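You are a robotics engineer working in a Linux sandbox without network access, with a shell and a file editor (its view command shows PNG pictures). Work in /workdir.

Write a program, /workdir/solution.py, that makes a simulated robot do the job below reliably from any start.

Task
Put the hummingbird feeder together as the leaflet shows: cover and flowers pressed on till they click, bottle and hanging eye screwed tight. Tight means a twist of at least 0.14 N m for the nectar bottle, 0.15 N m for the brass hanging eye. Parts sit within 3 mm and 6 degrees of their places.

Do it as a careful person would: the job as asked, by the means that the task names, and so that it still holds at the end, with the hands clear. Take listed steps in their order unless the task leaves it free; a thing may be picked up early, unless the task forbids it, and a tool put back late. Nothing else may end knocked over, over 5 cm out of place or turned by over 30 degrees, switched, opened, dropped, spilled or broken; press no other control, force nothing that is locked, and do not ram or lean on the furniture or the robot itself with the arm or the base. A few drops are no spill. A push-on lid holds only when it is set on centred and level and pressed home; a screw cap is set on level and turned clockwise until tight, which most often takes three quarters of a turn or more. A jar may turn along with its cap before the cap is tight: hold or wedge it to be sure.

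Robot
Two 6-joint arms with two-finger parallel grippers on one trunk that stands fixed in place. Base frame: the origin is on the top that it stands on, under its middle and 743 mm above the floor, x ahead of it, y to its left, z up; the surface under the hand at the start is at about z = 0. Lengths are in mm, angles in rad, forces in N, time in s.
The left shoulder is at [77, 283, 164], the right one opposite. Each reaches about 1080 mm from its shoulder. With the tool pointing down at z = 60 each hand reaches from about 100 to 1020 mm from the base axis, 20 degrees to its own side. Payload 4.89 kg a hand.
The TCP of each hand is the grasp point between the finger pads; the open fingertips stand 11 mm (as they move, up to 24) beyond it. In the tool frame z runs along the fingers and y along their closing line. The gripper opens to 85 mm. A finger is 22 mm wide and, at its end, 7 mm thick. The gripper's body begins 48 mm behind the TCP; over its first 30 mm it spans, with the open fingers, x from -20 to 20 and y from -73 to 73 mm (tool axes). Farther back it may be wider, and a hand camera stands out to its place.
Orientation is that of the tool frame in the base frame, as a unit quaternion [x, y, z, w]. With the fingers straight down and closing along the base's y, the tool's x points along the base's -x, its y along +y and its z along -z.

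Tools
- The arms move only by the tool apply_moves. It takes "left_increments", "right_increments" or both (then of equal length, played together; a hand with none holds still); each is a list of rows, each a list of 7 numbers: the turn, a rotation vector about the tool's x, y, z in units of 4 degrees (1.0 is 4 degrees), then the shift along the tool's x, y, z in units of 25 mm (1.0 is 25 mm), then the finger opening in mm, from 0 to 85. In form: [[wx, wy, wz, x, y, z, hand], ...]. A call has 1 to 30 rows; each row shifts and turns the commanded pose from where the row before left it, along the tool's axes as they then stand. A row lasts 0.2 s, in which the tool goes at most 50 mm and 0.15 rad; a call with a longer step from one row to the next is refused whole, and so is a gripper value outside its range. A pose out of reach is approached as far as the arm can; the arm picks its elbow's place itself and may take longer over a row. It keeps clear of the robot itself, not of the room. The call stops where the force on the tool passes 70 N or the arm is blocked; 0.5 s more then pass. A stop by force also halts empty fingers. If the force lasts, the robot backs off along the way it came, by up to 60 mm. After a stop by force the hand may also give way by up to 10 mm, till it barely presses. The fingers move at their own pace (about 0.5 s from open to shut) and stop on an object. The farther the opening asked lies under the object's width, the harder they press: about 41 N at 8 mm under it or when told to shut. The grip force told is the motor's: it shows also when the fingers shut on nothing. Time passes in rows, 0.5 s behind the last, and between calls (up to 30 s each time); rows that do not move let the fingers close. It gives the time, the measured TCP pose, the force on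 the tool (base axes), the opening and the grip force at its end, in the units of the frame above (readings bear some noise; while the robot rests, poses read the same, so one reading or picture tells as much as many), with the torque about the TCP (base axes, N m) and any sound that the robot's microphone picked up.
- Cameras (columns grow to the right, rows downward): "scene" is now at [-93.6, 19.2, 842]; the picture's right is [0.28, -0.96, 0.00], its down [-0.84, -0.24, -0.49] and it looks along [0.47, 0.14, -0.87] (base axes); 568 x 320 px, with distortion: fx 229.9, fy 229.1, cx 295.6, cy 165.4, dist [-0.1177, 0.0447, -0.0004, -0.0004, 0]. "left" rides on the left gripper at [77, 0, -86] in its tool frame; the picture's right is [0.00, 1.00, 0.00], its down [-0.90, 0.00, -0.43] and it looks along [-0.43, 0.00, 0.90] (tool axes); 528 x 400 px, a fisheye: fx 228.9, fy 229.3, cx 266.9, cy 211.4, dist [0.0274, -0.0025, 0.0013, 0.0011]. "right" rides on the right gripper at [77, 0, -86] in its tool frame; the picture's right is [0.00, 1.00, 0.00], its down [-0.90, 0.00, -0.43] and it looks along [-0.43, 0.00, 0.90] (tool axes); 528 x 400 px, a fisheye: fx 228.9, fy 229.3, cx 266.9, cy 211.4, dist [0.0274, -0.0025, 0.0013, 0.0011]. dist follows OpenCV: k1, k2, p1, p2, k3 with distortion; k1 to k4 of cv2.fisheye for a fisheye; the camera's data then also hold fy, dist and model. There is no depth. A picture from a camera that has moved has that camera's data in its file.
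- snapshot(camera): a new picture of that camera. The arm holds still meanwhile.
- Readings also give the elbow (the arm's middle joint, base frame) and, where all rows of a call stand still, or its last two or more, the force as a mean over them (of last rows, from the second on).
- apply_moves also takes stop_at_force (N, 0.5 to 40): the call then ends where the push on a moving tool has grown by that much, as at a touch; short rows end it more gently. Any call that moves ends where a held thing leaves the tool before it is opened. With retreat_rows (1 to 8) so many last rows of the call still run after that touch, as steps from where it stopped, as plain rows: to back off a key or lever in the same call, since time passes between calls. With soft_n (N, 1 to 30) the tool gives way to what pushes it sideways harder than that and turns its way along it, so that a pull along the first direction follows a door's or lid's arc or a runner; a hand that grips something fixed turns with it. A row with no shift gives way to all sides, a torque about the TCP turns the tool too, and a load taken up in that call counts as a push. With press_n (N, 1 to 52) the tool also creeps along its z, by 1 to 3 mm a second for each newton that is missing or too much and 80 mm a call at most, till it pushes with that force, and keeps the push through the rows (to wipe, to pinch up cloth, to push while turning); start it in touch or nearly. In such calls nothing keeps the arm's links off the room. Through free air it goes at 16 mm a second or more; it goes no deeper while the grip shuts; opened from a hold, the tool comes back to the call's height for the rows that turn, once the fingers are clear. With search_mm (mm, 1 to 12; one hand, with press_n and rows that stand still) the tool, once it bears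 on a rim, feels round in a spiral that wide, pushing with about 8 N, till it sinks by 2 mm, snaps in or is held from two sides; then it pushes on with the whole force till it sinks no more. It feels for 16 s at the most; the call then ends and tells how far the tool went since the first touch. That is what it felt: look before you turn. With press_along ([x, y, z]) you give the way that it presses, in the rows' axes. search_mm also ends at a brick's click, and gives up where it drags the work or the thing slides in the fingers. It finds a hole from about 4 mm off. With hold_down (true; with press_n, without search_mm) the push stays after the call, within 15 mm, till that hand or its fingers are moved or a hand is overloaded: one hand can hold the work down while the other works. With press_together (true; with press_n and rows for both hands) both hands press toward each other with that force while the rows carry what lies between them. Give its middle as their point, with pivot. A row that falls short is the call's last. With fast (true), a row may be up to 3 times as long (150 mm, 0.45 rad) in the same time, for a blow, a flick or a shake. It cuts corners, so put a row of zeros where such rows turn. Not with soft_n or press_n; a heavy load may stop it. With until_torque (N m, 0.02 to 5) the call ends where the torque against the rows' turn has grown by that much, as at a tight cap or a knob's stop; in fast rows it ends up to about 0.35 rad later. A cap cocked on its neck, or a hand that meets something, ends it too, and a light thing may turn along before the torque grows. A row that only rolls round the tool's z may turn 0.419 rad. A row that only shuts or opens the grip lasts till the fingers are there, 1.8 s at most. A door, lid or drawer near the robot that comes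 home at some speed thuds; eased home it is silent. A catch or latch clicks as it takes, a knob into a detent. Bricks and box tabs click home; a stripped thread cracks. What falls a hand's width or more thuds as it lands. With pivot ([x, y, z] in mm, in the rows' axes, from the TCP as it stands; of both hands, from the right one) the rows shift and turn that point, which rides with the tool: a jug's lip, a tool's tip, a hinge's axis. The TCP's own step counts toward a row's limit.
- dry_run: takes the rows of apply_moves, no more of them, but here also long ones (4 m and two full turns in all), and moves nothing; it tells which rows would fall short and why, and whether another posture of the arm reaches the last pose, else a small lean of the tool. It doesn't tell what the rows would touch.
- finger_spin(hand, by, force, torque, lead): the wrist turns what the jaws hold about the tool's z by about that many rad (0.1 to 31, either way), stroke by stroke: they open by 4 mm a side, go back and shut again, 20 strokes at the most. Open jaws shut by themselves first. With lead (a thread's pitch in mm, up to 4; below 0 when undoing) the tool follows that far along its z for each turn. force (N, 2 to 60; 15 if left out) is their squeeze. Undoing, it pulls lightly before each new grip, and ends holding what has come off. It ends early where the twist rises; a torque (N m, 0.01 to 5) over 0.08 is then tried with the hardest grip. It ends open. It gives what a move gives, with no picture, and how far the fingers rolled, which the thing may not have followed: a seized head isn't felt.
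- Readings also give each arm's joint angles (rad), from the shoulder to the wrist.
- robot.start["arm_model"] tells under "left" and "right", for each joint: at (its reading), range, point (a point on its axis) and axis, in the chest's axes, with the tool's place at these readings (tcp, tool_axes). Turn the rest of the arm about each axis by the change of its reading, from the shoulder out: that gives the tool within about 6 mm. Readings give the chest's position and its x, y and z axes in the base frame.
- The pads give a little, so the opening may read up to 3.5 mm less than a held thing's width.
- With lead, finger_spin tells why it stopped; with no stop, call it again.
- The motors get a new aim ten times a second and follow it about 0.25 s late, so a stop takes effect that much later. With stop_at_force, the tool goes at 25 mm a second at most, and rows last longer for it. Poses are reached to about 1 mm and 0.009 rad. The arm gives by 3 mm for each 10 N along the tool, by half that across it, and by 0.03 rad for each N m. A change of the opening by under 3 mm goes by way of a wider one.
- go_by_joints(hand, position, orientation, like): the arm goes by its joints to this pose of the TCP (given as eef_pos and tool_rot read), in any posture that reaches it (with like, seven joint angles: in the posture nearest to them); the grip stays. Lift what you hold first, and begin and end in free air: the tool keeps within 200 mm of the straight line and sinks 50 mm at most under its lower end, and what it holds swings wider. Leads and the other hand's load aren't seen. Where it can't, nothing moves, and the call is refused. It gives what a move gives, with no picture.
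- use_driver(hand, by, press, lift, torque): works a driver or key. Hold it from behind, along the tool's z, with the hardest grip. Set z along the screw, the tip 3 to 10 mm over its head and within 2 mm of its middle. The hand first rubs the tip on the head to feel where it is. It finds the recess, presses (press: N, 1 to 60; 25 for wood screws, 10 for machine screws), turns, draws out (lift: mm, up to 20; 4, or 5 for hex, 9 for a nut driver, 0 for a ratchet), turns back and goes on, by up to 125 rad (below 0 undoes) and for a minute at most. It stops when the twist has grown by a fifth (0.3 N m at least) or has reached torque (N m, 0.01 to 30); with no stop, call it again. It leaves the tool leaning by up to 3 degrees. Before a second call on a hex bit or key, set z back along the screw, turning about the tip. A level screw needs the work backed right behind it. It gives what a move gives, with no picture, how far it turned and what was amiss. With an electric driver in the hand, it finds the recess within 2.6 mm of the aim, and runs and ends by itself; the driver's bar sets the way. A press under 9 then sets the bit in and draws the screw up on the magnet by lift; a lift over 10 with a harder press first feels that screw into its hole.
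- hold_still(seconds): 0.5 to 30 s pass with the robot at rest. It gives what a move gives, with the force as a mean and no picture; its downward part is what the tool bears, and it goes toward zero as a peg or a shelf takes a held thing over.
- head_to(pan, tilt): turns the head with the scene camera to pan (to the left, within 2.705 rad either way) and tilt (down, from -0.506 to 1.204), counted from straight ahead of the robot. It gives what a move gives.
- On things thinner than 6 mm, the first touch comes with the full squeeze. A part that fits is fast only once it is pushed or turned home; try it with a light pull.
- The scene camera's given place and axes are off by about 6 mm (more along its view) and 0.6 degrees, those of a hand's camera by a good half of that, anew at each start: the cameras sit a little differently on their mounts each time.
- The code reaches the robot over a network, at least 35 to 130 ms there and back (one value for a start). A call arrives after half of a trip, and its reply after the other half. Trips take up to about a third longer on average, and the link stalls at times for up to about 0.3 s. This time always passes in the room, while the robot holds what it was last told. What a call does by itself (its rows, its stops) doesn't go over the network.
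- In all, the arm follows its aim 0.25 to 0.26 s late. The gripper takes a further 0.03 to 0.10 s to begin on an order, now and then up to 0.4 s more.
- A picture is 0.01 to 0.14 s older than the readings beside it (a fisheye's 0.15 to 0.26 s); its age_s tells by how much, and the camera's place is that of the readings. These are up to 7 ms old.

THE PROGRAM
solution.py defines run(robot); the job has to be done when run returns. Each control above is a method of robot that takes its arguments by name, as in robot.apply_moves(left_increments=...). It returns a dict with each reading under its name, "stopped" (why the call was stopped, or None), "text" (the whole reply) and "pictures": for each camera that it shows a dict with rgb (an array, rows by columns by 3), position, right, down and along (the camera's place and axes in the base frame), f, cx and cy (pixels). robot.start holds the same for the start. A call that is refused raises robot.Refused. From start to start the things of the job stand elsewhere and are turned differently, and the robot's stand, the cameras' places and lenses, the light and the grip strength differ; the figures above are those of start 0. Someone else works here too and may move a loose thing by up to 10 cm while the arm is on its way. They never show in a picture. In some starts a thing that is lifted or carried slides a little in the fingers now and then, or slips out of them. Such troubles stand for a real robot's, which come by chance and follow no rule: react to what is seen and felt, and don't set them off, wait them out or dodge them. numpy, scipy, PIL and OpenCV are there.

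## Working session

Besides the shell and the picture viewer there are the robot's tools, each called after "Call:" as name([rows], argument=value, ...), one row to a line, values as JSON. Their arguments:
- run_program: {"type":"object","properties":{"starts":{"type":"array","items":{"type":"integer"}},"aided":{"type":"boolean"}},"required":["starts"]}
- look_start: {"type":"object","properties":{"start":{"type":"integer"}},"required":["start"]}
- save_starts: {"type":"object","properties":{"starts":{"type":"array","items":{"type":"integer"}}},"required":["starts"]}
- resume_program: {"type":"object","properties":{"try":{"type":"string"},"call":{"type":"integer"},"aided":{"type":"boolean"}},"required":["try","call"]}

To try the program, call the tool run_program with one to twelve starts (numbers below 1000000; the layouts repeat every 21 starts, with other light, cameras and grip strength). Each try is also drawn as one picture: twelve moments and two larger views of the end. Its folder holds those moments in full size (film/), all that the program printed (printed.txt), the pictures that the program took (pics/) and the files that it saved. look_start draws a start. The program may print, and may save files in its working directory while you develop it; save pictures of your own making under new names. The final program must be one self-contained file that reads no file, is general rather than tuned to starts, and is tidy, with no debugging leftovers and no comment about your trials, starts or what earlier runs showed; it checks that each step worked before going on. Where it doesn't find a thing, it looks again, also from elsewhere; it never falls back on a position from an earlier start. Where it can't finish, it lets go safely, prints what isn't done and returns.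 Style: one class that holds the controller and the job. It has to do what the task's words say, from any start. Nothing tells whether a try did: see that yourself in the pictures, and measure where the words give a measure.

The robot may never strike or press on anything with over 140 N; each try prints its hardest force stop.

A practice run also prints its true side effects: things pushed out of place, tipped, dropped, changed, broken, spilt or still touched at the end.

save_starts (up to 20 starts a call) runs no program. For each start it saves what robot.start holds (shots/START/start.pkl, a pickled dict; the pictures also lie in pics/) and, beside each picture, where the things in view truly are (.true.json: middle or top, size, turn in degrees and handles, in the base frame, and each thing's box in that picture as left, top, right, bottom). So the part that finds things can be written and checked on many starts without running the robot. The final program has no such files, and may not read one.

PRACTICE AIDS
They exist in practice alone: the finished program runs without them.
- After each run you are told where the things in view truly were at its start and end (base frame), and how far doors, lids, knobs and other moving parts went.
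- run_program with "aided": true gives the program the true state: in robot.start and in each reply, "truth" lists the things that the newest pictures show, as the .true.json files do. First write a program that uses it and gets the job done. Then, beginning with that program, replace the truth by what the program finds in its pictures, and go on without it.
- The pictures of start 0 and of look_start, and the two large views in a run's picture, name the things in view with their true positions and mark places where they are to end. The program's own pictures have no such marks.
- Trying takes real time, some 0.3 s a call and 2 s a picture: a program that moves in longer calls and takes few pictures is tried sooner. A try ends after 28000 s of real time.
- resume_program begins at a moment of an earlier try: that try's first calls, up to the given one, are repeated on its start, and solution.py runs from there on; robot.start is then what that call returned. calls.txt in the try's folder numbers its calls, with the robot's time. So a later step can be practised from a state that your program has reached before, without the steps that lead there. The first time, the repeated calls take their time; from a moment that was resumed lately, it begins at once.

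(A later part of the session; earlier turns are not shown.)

Call:
run_program(starts=[400,401,402,403,404,405,406,407,408,409,410,411])

```text
start 400: the program ran to its end; ended at 735 s after 456 calls; force stops 0; side effects: none; picture: runs/060_start400/film.png
truly, at the start (base frame, mm): nectar dish middle [218.0, 139.0, 15.0], turned 179.0 degrees; copper rain roof middle [308.0, 609.0, 18.0], turned 80.0 degrees; ant moat cup middle [212.0, 277.0, 14.0], turned 3.0 degrees; feeder cover middle [306.0, 410.0, 14.0], turned -47.0 degrees; feeding flower middle [445.0, 243.0, 10.0], turned -92.0 degrees; feeding flower middle [186.0, -133.0, 10.0], turned 70.0 degrees; feeding flower middle [382.0, 113.0, 10.0], turned 125.0 degrees; feeding flower middle [376.0, -5.0, 12.0], turned 78.0 degrees; nectar bottle middle [459.0, -40.0, 96.0], turned 5.0 degrees; brass hanging eye middle [447.0, 461.0, 23.0], turned 96.0 degrees; leaflet middle [633.0, 449.0, 133.0], turned -108.0 degrees; drying block middle [297.0, -69.0, 10.0], turned -82.0 degrees
truly, at the end (base frame, mm): nectar dish middle [213.0, 134.0, 15.0], turned 161.0 degrees; copper rain roof middle [213.0, 134.0, 174.0], turned -32.0 degrees; ant moat cup middle [213.0, 134.0, 205.0], turned -6.0 degrees; feeder cover middle [213.0, 134.0, 37.0], turned -108.0 degrees; feeding flower middle [257.0, 119.0, 36.0], turned -111.0 degrees; feeding flower middle [169.0, 148.0, 36.0], turned 66.0 degrees; feeding flower middle [198.0, 90.0, 36.0], turned 121.0 degrees; nectar bottle middle [213.0, 134.0, 130.0], turned 168.0 degrees; brass hanging eye middle [213.0, 134.0, 242.0], turned 74.0 degrees
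The nectar bottle holds against 0.22 N m.
The hanging eye holds against 0.21 N m.
The feeder is put together.

start 401: the program ran to its end; ended at 764 s after 469 calls; force stops 0; side effects: none; picture: runs/060_start401/film.png
truly, at the start (base frame, mm): nectar dish middle [359.0, 152.0, 15.0], turned -81.0 degrees; copper rain roof middle [367.0, 554.0, 18.0], turned -164.0 degrees; ant moat cup middle [190.0, 421.0, 14.0], turned -55.0 degrees; feeder cover middle [305.0, 340.0, 14.0], turned -90.0 degrees; feeding flower middle [200.0, 157.0, 10.0], turned -130.0 degrees; feeding flower middle [402.0, -126.0, 10.0], turned 47.0 degrees; feeding flower middle [195.0, -129.0, 10.0], turned 12.0 degrees; feeding flower middle [267.0, -180.0, 10.0], turned -69.0 degrees; nectar bottle middle [497.0, -6.0, 96.0], turned -38.0 degrees; brass hanging eye middle [444.0, 291.0, 23.0], turned 80.0 degrees; leaflet middle [629.0, 366.0, 133.0], turned -105.0 degrees; drying block middle [305.0, -65.0, 10.0], turned -90.0 degrees
truly, at the end (base frame, mm): nectar dish middle [357.0, 176.0, 15.0], turned -149.0 degrees; copper rain roof middle [358.0, 176.0, 174.0], turned 55.0 degrees; ant moat cup middle [357.0, 175.0, 205.0], turned -151.0 degrees; feeder cover middle [357.0, 176.0, 37.0], turned -149.0 degrees; feeding flower middle [397.0, 199.0, 36.0], turned 156.0 degrees; feeding flower middle [334.0, 216.0, 36.0], turned 2.0 degrees; feeding flower middle [381.0, 136.0, 36.0], turned -31.0 degrees; feeding flower middle [318.0, 152.0, 36.0], turned -144.0 degrees; nectar bottle middle [357.0, 176.0, 130.0], turned 66.0 degrees; brass hanging eye middle [357.0, 176.0, 242.0], turned -156.0 degrees
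The nectar bottle holds against 0.20 N m.
Trying again: the feeder has shifted under the hanging eye
The hanging eye holds against 0.24 N m.
The feeder is put together.

start 402: the program ran to its end; ended at 758 s after 476 calls; force stops 0; side effects: none; picture: runs/060_start402/film.png
truly, at the start (base frame, mm): nectar dish middle [330.0, 32.0, 15.0], turned 3.0 degrees; copper rain roof middle [299.0, 528.0, 18.0], turned -56.0 degrees; ant moat cup middle [247.0, 348.0, 14.0], turned -88.0 degrees; feeder cover middle [136.0, 231.0, 14.0], turned -84.0 degrees; feeding flower middle [372.0, 163.0, 10.0], turned 178.0 degrees; feeding flower middle [176.0, 45.0, 10.0], turned 141.0 degrees; feeding flower middle [152.0, 106.0, 10.0], turned -40.0 degrees; feeding flower middle [148.0, -35.0, 10.0], turned -62.0 degrees; nectar bottle middle [221.0, -193.0, 96.0], turned 52.0 degrees; brass hanging eye middle [389.0, 242.0, 23.0], turned -149.0 degrees; leaflet middle [611.0, 308.0, 133.0], turned -97.0 degrees; drying block middle [308.0, -186.0, 10.0], turned -113.0 degrees
truly, at the end (base frame, mm): nectar dish middle [330.0, 32.0, 15.0], turned -33.0 degrees; copper rain roof middle [330.0, 32.0, 174.0], turned -168.0 degrees; ant moat cup middle [330.0, 32.0, 205.0], turned -127.0 degrees; feeder cover middle [330.0, 32.0, 37.0], turned -122.0 degrees; feeding flower middle [354.0, 71.0, 36.0], turned 146.0 degrees; feeding flower middle [291.0, 57.0, 36.0], turned 94.0 degrees; feeding flower middle [369.0, 8.0, 36.0], turned -101.0 degrees; feeding flower middle [305.0, -6.0, 36.0], turned -138.0 degrees; nectar bottle middle [330.0, 32.0, 130.0], turned -144.0 degrees; brass hanging eye middle [330.0, 32.0, 242.0], turned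 -31.0 degrees
The nectar bottle holds against 0.20 N m.
The hanging eye holds against 0.20 N m.
The feeder is put together.

start 403: the program ran to its end; ended at 935 s after 550 calls; force stops 0; side effects: none; picture: runs/060_start403/film.png
truly, at the start (base frame, mm): nectar dish middle [238.0, 35.0, 15.0], turned -87.0 degrees; copper rain roof middle [211.0, 450.0, 18.0], turned 171.0 degrees; ant moat cup middle [317.0, 315.0, 14.0], turned -141.0 degrees; feeder cover middle [159.0, 260.0, 14.0], turned -102.0 degrees; feeding flower middle [98.0, -183.0, 10.0], turned -146.0 degrees; feeding flower middle [95.0, -50.0, 10.0], turned -170.0 degrees; feeding flower middle [78.0, -208.0, 10.0], turned -102.0 degrees; nectar bottle middle [410.0, -139.0, 96.0], turned -172.0 degrees; brass hanging eye middle [310.0, 205.0, 23.0], turned -93.0 degrees; leaflet middle [504.0, 352.0, 133.0], turned -86.0 degrees
truly, at the end (base frame, mm): nectar dish middle [236.0, 34.0, 15.0], turned -99.0 degrees; copper rain roof middle [236.0, 35.0, 174.0], turned 142.0 degrees; ant moat cup middle [236.0, 35.0, 205.0], turned -153.0 degrees; feeder cover middle [236.0, 34.0, 37.0], turned -99.0 degrees; feeding flower middle [190.0, 41.0, 36.0], turned -130.0 degrees; feeding flower middle [243.0, 80.0, 36.0], turned 52.0 degrees; feeding flower middle [229.0, -11.0, 36.0], turned 151.0 degrees; feeding flower middle [281.0, 27.0, 36.0], turned -66.0 degrees; nectar bottle middle [236.0, 34.0, 130.0], turned 2.0 degrees; brass hanging eye middle [236.0, 34.0, 242.0], turned -4.0 degrees
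The nectar bottle holds against 0.21 N m.
The hanging eye holds against 0.22 N m.
The feeder is put together.

start 404: the program ran to its end; ended at 849 s after 500 calls; force stops 0; side effects: none; picture: runs/060_start404/film.png
truly, at the start (base frame, mm): nectar dish middle [267.0, 157.0, 15.0], turned -70.0 degrees; copper rain roof middle [367.0, 587.0, 18.0], turned -83.0 degrees; ant moat cup middle [200.0, 427.0, 14.0], turned -177.0 degrees; feeder cover middle [363.0, 381.0, 14.0], turned 28.0 degrees; feeding flower middle [411.0, -116.0, 10.0], turned 7.0 degrees; feeding flower middle [187.0, -75.0, 10.0], turned -118.0 degrees; feeding flower middle [338.0, -182.0, 10.0], turned -173.0 degrees; feeding flower middle [226.0, -149.0, 10.0], turned -147.0 degrees; nectar bottle middle [330.0, -65.0, 102.0], turned -90.0 degrees; brass hanging eye middle [149.0, 345.0, 23.0], turned -86.0 degrees; drying block middle [305.0, -65.0, 10.0], turned -90.0 degrees
truly, at the end (base frame, mm): nectar dish middle [266.0, 161.0, 15.0], turned -81.0 degrees; copper rain roof middle [266.0, 162.0, 174.0], turned -167.0 degrees; ant moat cup middle [266.0, 161.0, 205.0], turned 127.0 degrees; feeder cover middle [266.0, 161.0, 37.0], turned 9.0 degrees; feeding flower middle [259.0, 207.0, 36.0], turned 31.0 degrees; feeding flower middle [220.0, 154.0, 36.0], turned -49.0 degrees; feeding flower middle [273.0, 116.0, 36.0], turned -180.0 degrees; feeding flower middle [311.0, 168.0, 36.0], turned -123.0 degrees; nectar bottle middle [266.0, 161.0, 130.0], turned 71.0 degrees; brass hanging eye middle [266.0, 161.0, 242.0], turned 0.0 degrees
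Trying again: the feeding flower slipped out of the fingers
The nectar bottle holds against 0.22 N m.
The hanging eye holds against 0.21 N m.
The feeder is put together.

start 405: the program ran to its end; ended at 775 s after 487 calls; force stops 0; side effects: none; picture: runs/060_start405/film.png
truly, at the start (base frame, mm): nectar dish middle [364.0, 110.0, 15.0], turned -78.0 degrees; copper rain roof middle [206.0, 526.0, 18.0], turned 104.0 degrees; ant moat cup middle [274.0, 286.0, 14.0], turned -104.0 degrees; feeder cover middle [437.0, 369.0, 14.0], turned -166.0 degrees; feeding flower middle [209.0, 241.0, 10.0], turned -107.0 degrees; feeding flower middle [202.0, -103.0, 10.0], turned 71.0 degrees; feeding flower middle [419.0, -78.0, 10.0], turned 133.0 degrees; feeding flower middle [399.0, -138.0, 10.0], turned 84.0 degrees; nectar bottle middle [156.0, 108.0, 96.0], turned -128.0 degrees; brass hanging eye middle [191.0, 183.0, 23.0], turned -167.0 degrees; drying block middle [305.0, -115.0, 10.0], turned -90.0 degrees; leaflet middle [669.0, 291.0, 133.0], turned -81.0 degrees
truly, at the end (base frame, mm): nectar dish middle [384.0, 106.0, 15.0], turned -114.0 degrees; copper rain roof middle [384.0, 106.0, 174.0], turned 9.0 degrees; ant moat cup middle [384.0, 106.0, 205.0], turned -149.0 degrees; feeder cover middle [384.0, 107.0, 37.0], turned 157.0 degrees; feeding flower middle [342.0, 125.0, 36.0], turned -145.0 degrees; feeding flower middle [366.0, 64.0, 36.0], turned 62.0 degrees; feeding flower middle [426.0, 88.0, 36.0], turned 111.0 degrees; feeding flower middle [402.0, 149.0, 36.0], turned 93.0 degrees; nectar bottle middle [384.0, 107.0, 130.0], turned -32.0 degrees; brass hanging eye middle [384.0, 106.0,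 242.0], turned -40.0 degrees
The nectar bottle holds against 0.21 N m.
Trying again: the hanging eye is not home yet
A snap joint has sprung open. Pressing it home again.
The hanging eye holds against 0.21 N m.
The feeder is put together.

start 406: the program ran to its end; ended at 866 s after 519 calls; force stops 0; side effects: none; picture: runs/060_start406/film.png
truly, at the start (base frame, mm): nectar dish middle [306.0, 135.0, 15.0], turned -90.0 degrees; copper rain roof middle [287.0, 653.0, 18.0], turned -161.0 degrees; ant moat cup middle [109.0, 294.0, 14.0], turned 174.0 degrees; feeder cover middle [327.0, 356.0, 14.0], turned -4.0 degrees; feeding flower middle [287.0, -183.0, 10.0], turned 178.0 degrees; feeding flower middle [389.0, -67.0, 12.0], turned 56.0 degrees; feeding flower middle [380.0, -156.0, 9.0], turned 31.0 degrees; feeding flower middle [425.0, 9.0, 10.0], turned -106.0 degrees; nectar bottle middle [186.0, -37.0, 96.0], turned -21.0 degrees; brass hanging eye middle [351.0, 499.0, 23.0], turned 60.0 degrees; drying block middle [305.0, -65.0, 10.0], turned -90.0 degrees; leaflet middle [564.0, 377.0, 133.0], turned -77.0 degrees
truly, at the end (base frame, mm): nectar dish middle [296.0, 133.0, 15.0], turned -116.0 degrees; copper rain roof middle [296.0, 134.0, 174.0], turned 80.0 degrees; ant moat cup middle [296.0, 133.0, 205.0], turned -176.0 degrees; feeder cover middle [296.0, 133.0, 37.0], turned -26.0 degrees; feeding flower middle [255.0, 153.0, 36.0], turned 120.0 degrees; feeding flower middle [277.0, 92.0, 36.0], turned 84.0 degrees; feeding flower middle [338.0, 114.0, 36.0], turned -117.0 degrees; nectar bottle middle [296.0, 133.0, 130.0], turned 119.0 degrees; brass hanging eye middle [296.0, 134.0, 242.0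], turned 82.0 degrees
Trying again: the fingers did not shut on the feeder cover
The nectar bottle holds against 0.21 N m.
The hanging eye holds against 0.22 N m.
The feeder is put together.

start 407: the program ran to its end; ended at 773 s after 494 calls; force stops 0; side effects: none; picture: runs/060_start407/film.png
truly, at the start (base frame, mm): nectar dish middle [318.0, 42.0, 15.0], turned -85.0 degrees; copper rain roof middle [284.0, 527.0, 18.0], turned 143.0 degrees; ant moat cup middle [104.0, 223.0, 14.0], turned -161.0 degrees; feeder cover middle [387.0, 241.0, 14.0], turned -158.0 degrees; feeding flower middle [162.0, -204.0, 10.0], turned -109.0 degrees; feeding flower middle [164.0, -50.0, 10.0], turned -133.0 degrees; feeding flower middle [175.0, -127.0, 10.0], turned 43.0 degrees; feeding flower middle [388.0, -133.0, 10.0], turned -156.0 degrees; nectar bottle middle [420.0, -218.0, 96.0], turned 71.0 degrees; brass hanging eye middle [211.0, 280.0, 23.0], turned -90.0 degrees; leaflet middle [634.0, 317.0, 133.0], turned -86.0 degrees; drying block middle [305.0, -165.0, 10.0], turned -90.0 degrees
truly, at the end (base frame, mm): nectar dish middle [312.0, 42.0, 15.0], turned -109.0 degrees; copper rain roof middle [312.0, 43.0, 174.0], turned 28.0 degrees; ant moat cup middle [312.0, 43.0, 205.0], turned 171.0 degrees; feeder cover middle [312.0, 42.0, 37.0], turned 161.0 degrees; feeding flower middle [297.0, -1.0, 36.0], turned -99.0 degrees; feeding flower middle [269.0, 58.0, 36.0], turned -170.0 degrees; feeding flower middle [327.0, 86.0, 36.0], turned 38.0 degrees; feeding flower middle [355.0, 27.0, 36.0], turned -147.0 degrees; nectar bottle middle [312.0, 42.0, 130.0], turned -133.0 degrees; brass hanging eye middle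 [312.0, 42.0, 242.0], turned -15.0 degrees
The nectar bottle holds against 0.21 N m.
Trying again: the rain roof slipped out of the fingers
The hanging eye holds against 0.23 N m.
The feeder is put together.

start 408: the program ran to its end; ended at 699 s after 439 calls; force stops 0; side effects: none; picture: runs/060_start408/film.png
truly, at the start (base frame, mm): nectar dish middle [325.0, 149.0, 15.0], turned -90.0 degrees; copper rain roof middle [282.0, 643.0, 18.0], turned -118.0 degrees; feeder cover middle [378.0, 377.0, 14.0], turned 21.0 degrees; feeding flower middle [456.0, 205.0, 10.0], turned 180.0 degrees; feeding flower middle [402.0, -63.0, 10.0], turned 172.0 degrees; feeding flower middle [343.0, -187.0, 9.0], turned 136.0 degrees; feeding flower middle [197.0, 101.0, 10.0], turned 136.0 degrees; nectar bottle middle [122.0, -124.0, 96.0], turned -145.0 degrees; brass hanging eye middle [181.0, 211.0, 23.0], turned 10.0 degrees; leaflet middle [625.0, 382.0, 133.0], turned -93.0 degrees; drying block middle [305.0, -65.0, 10.0], turned -90.0 degrees
truly, at the end (base frame, mm): nectar dish middle [323.0, 153.0, 15.0], turned -108.0 degrees; copper rain roof middle [322.0, 153.0, 174.0], turned 125.0 degrees; ant moat cup middle [322.0, 153.0, 205.0], turned -41.0 degrees; feeder cover middle [323.0, 153.0, 37.0], turned -18.0 degrees; feeding flower middle [309.0, 110.0, 36.0], turned 163.0 degrees; feeding flower middle [337.0, 197.0, 36.0], turned -176.0 degrees; feeding flower middle [279.0, 167.0, 36.0], turned 173.0 degrees; feeding flower middle [366.0, 139.0, 36.0], turned 103.0 degrees; nectar bottle middle [323.0, 153.0, 130.0], turned -8.0 degrees; brass hanging eye middle [322.0, 153.0, 242.0], turned 172.0 degrees
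The nectar bottle holds against 0.22 N m.
The hanging eye holds against 0.20 N m.
The feeder is put together.

start 409: the program ran to its end; ended at 726 s after 459 calls; force stops 0; side effects: none; picture: runs/060_start409/film.png
truly, at the start (base frame, mm): nectar dish middle [334.0, 184.0, 15.0], turned -88.0 degrees; copper rain roof middle [342.0, 637.0, 18.0], turned -108.0 degrees; ant moat cup middle [93.0, 264.0, 14.0], turned 38.0 degrees; feeder cover middle [243.0, 430.0, 14.0], turned -172.0 degrees; feeding flower middle [195.0, 95.0, 10.0], turned 39.0 degrees; feeding flower middle [203.0, 28.0, 10.0], turned -101.0 degrees; feeding flower middle [452.0, 48.0, 10.0], turned -74.0 degrees; feeding flower middle [200.0, -57.0, 10.0], turned -150.0 degrees; nectar bottle middle [363.0, -217.0, 96.0], turned 151.0 degrees; brass hanging eye middle [386.0, 340.0, 23.0], turned -180.0 degrees; drying block middle [333.0, -104.0, 10.0], turned -101.0 degrees
truly, at the end (base frame, mm): nectar dish middle [321.0, 188.0, 15.0], turned -112.0 degrees; copper rain roof middle [321.0, 189.0, 174.0], turned 156.0 degrees; ant moat cup middle [321.0, 189.0, 205.0], turned 5.0 degrees; feeder cover middle [321.0, 188.0, 37.0], turned 158.0 degrees; feeding flower middle [364.0, 171.0, 36.0], turned 1.0 degrees; feeding flower middle [338.0, 231.0, 36.0], turned -123.0 degrees; feeding flower middle [304.0, 145.0, 36.0], turned -81.0 degrees; feeding flower middle [279.0, 205.0, 36.0], turned -171.0 degrees; nectar bottle middle [321.0, 188.0, 130.0], turned -45.0 degrees; brass hanging eye middle [322.0, 188.0, 242.0], turned -13.0 degrees
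Trying again: the fingers did not shut on the feeder cover
The nectar bottle holds against 0.21 N m.
The hanging eye holds against 0.20 N m.
The feeder is put together.

start 410: the program ran to its end; ended at 766 s after 475 calls; force stops 0; side effects: none; picture: runs/060_start410/film.png
truly, at the start (base frame, mm): nectar dish middle [280.0, 91.0, 15.0], turned -90.0 degrees; copper rain roof middle [380.0, 577.0, 18.0], turned 56.0 degrees; ant moat cup middle [170.0, 373.0, 14.0], turned 123.0 degrees; feeder cover middle [345.0, 317.0, 14.0], turned -101.0 degrees; feeding flower middle [448.0, 66.0, 10.0], turned 65.0 degrees; feeding flower middle [222.0, -172.0, 10.0], turned 166.0 degrees; feeding flower middle [352.0, -91.0, 10.0], turned 14.0 degrees; feeding flower middle [172.0, -50.0, 10.0], turned -90.0 degrees; nectar bottle middle [500.0, -128.0, 96.0], turned -80.0 degrees; brass hanging eye middle [103.0, 226.0, 23.0], turned 138.0 degrees; leaflet middle [629.0, 403.0, 133.0], turned -97.0 degrees; drying block middle [417.0, -127.0, 10.0], turned -110.0 degrees
truly, at the end (base frame, mm): nectar dish middle [284.0, 85.0, 15.0], turned -102.0 degrees; copper rain roof middle [284.0, 85.0, 174.0], turned -35.0 degrees; ant moat cup middle [283.0, 85.0, 205.0], turned 113.0 degrees; feeder cover middle [284.0, 85.0, 37.0], turned -102.0 degrees; feeding flower middle [293.0, 130.0, 36.0], turned 68.0 degrees; feeding flower middle [329.0, 76.0, 36.0], turned -177.0 degrees; feeding flower middle [239.0, 95.0, 36.0], turned 46.0 degrees; feeding flower middle [274.0, 40.0, 36.0], turned -102.0 degrees; nectar bottle middle [284.0, 85.0, 130.0], turned 92.0 degrees; brass hanging eye middle [283.0, 85.0, 242.0], turned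 172.0 degrees
Trying again: the fingers did not shut on the feeder cover
The nectar bottle holds against 0.21 N m.
The hanging eye holds against 0.21 N m.
The feeder is put together.

start 411: the program ran to its end; ended at 718 s after 441 calls; force stops 0; side effects: none; picture: runs/060_start411/film.png
truly, at the start (base frame, mm): nectar dish middle [225.0, 140.0, 15.0], turned -6.0 degrees; copper rain roof middle [259.0, 588.0, 18.0], turned 156.0 degrees; ant moat cup middle [431.0, 563.0, 14.0], turned 116.0 degrees; feeder cover middle [301.0, 333.0, 14.0], turned -103.0 degrees; feeding flower middle [204.0, -31.0, 10.0], turned 92.0 degrees; feeding flower middle [293.0, -192.0, 10.0], turned -113.0 degrees; feeding flower middle [425.0, -60.0, 10.0], turned -158.0 degrees; feeding flower middle [204.0, -93.0, 10.0], turned 168.0 degrees; nectar bottle middle [373.0, 87.0, 96.0], turned -164.0 degrees; brass hanging eye middle [509.0, 181.0, 23.0], turned 84.0 degrees; leaflet middle [642.0, 438.0, 133.0], turned -84.0 degrees; drying block middle [305.0, -65.0, 10.0], turned -90.0 degrees
truly, at the end (base frame, mm): nectar dish middle [226.0, 141.0, 15.0], turned -38.0 degrees; copper rain roof middle [226.0, 141.0, 174.0], turned 39.0 degrees; ant moat cup middle [225.0, 140.0, 205.0], turned 32.0 degrees; feeder cover middle [226.0, 141.0, 37.0], turned -128.0 degrees; feeding flower middle [198.0, 105.0, 36.0], turned 69.0 degrees; feeding flower middle [190.0, 169.0, 36.0], turned -105.0 degrees; feeding flower middle [262.0, 113.0, 36.0], turned -180.0 degrees; feeding flower middle [254.0, 177.0, 36.0], turned 161.0 degrees; nectar bottle middle [226.0, 141.0, 130.0], turned -35.0 degrees; brass hanging eye middle [226.0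, 141.0, 242.0], turned 175.0 degrees
The nectar bottle holds against 0.22 N m.
The hanging eye holds against 0.20 N m.
The feeder is put together.
```

```bash
cd /workdir && cp -r src v/src060
ls runs/060_start400 runs/060_start400/film; ls runs/060_start400/pics | tail -3; ls runs/060_start401/pics | tail -16 | tr '\n' ' '; tail -75 runs/060_start401/calls.txt | awk '{printf "%s:%s:%s ", $1,$2,substr($4,1,5)}'
```

```text
runs/060_start400:
calls.txt
film
film.png
pics
printed.txt
solution.py

runs/060_start400/film:
00_0s.png
01_27s.png
02_55s.png
03_98s.png
04_127s.png
05_176s.png
06_224s.png
07_313s.png
08_399s.png
09_547s.png
10_641s.png
11_735s.png
483_left.png
502_left.json
502_left.png
467_left.json 467_left.png 474_left.json 474_left.png 482_left.json 482_left.png 488_left.json 488_left.png 494_left.json 494_left.png 500_left.json 500_left.png 504_left.json 504_left.png 516_left.json 516_left.png 395:627.9:apply 396:630.8:apply 397:631.8:apply 398:634.2:apply 399:634.3:snaps 400:635.6:apply 401:637.2:apply 402:643.4:apply 403:645.6:apply 404:646.6:apply 405:649.0:apply 406:649.1:snaps 407:650.5:apply 408:651.9:apply 409:657.3:apply 410:658.9:apply 411:659.9:apply 412:662.3:apply 413:662.4:snaps 414:663.6:apply 415:665.0:apply 416:670.4:apply 417:672.0:apply 418:673.0:apply 419:675.4:apply 420:675.5:snaps 421:676.9:apply 422:678.3:apply 423:684.1:apply 424:685.9:apply 425:686.9:apply 426:689.3:apply 427:689.4:snaps 428:690.5:apply 429:692.0:apply 430:697.8:apply 431:699.6:apply 432:700.6:apply 433:703.0:apply 434:703.1:snaps 435:704.8:apply 436:710.2:apply 437:712.0:apply 438:713.1:apply 439:715.5:apply 440:715.6:snaps 441:717.1:apply 442:721.6:apply 443:723.5:apply 444:724.5:apply 445:727.1:apply 446:727.2:snaps 447:728.8:apply 448:731.0:apply 449:731.1:dry_r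 450:734.6:apply 451:734.6:snaps 452:735.7:apply 453:735.8:dry_r 454:738.0:apply 455:738.1:snaps 456:741.3:apply 457:743.1:apply 458:749.7:apply 459:750.8:apply 460:751.8:apply 461:752.8:apply 462:753.8:apply 463:755.8:apply 464:758.0:apply 465:758.2:dry_r 466:760.4:apply 467:760.5:snaps 468:760.7:dry_r 469:763.5:apply 
```

View /workdir/runs/060_start400/film.png

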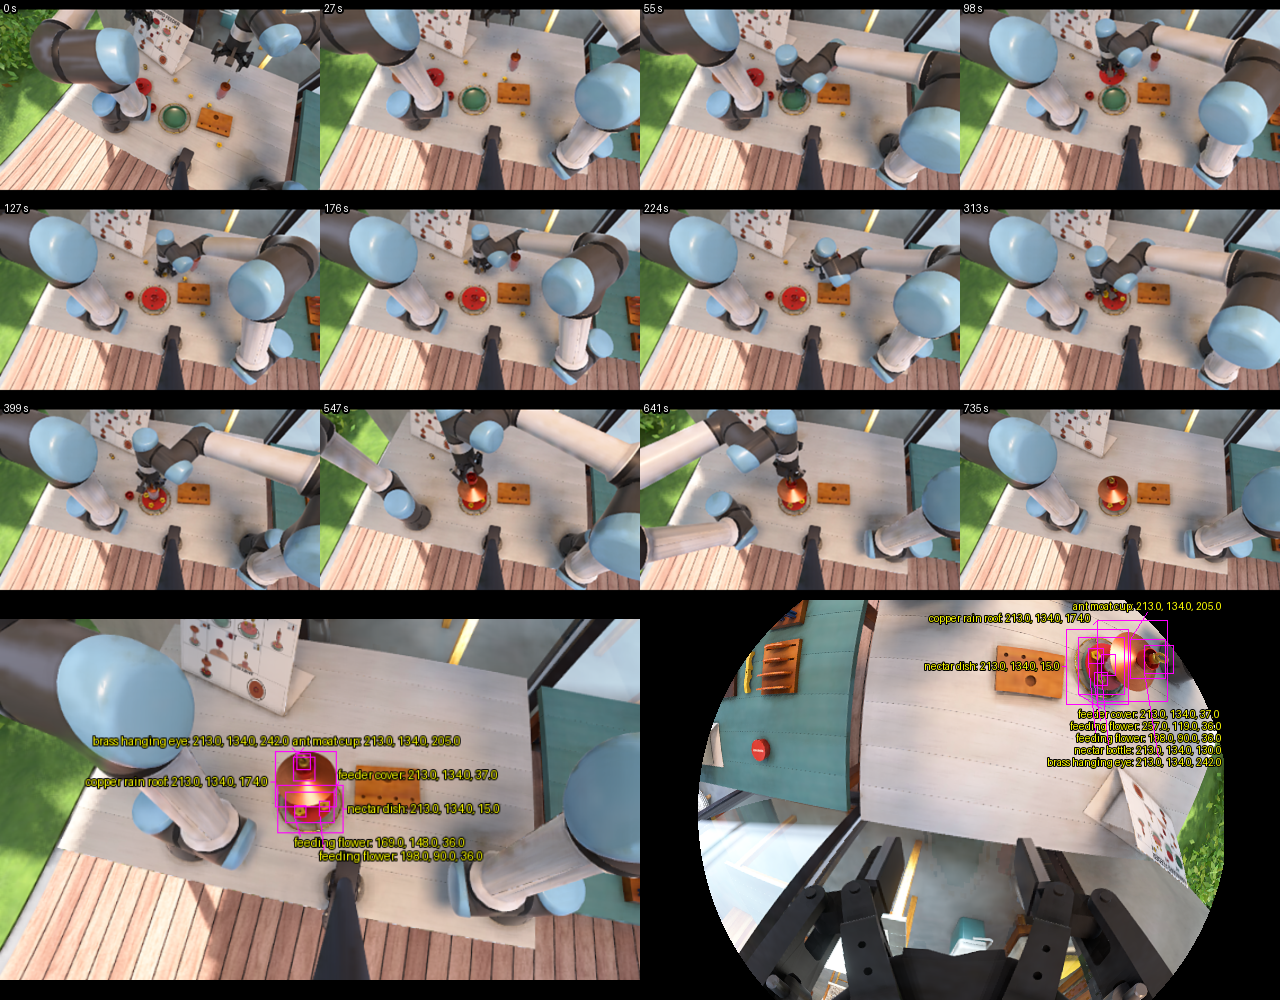

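```bash
cd /workdir && cat > mont.py <<'E'
import sys,cv2,numpy as np,glob
def mont(files,cols=4,sc=.75,out='o.png'):
    ims=[]
    for f in files:
        im=cv2.resize(cv2.imread(f),(int(528*sc),int(400*sc)),interpolation=cv2.INTER_AREA);cv2.putText(im,f.split('start')[1].replace('/pics/',' ')[:-4],(2,14),0,.45,(0,255,255),1);ims.append(im)
    ims+=[0*ims[0]]*(-len(ims)%cols)
    cv2.imwrite(out,np.vstack([np.hstack(ims[i:i+cols]) for i in range(0,len(ims),cols)]))
def pics(r):return sorted(glob.glob(f'runs/{r}/pics/*.png'))
E
python3 -c "
from mont import *
a=pics('060_start400');b=pics('060_start406');c=pics('060_start401')
mont([a[-31],a[-1],b[-28],b[-1]]+c[-9:-1])"
```

```text
(no output)
```

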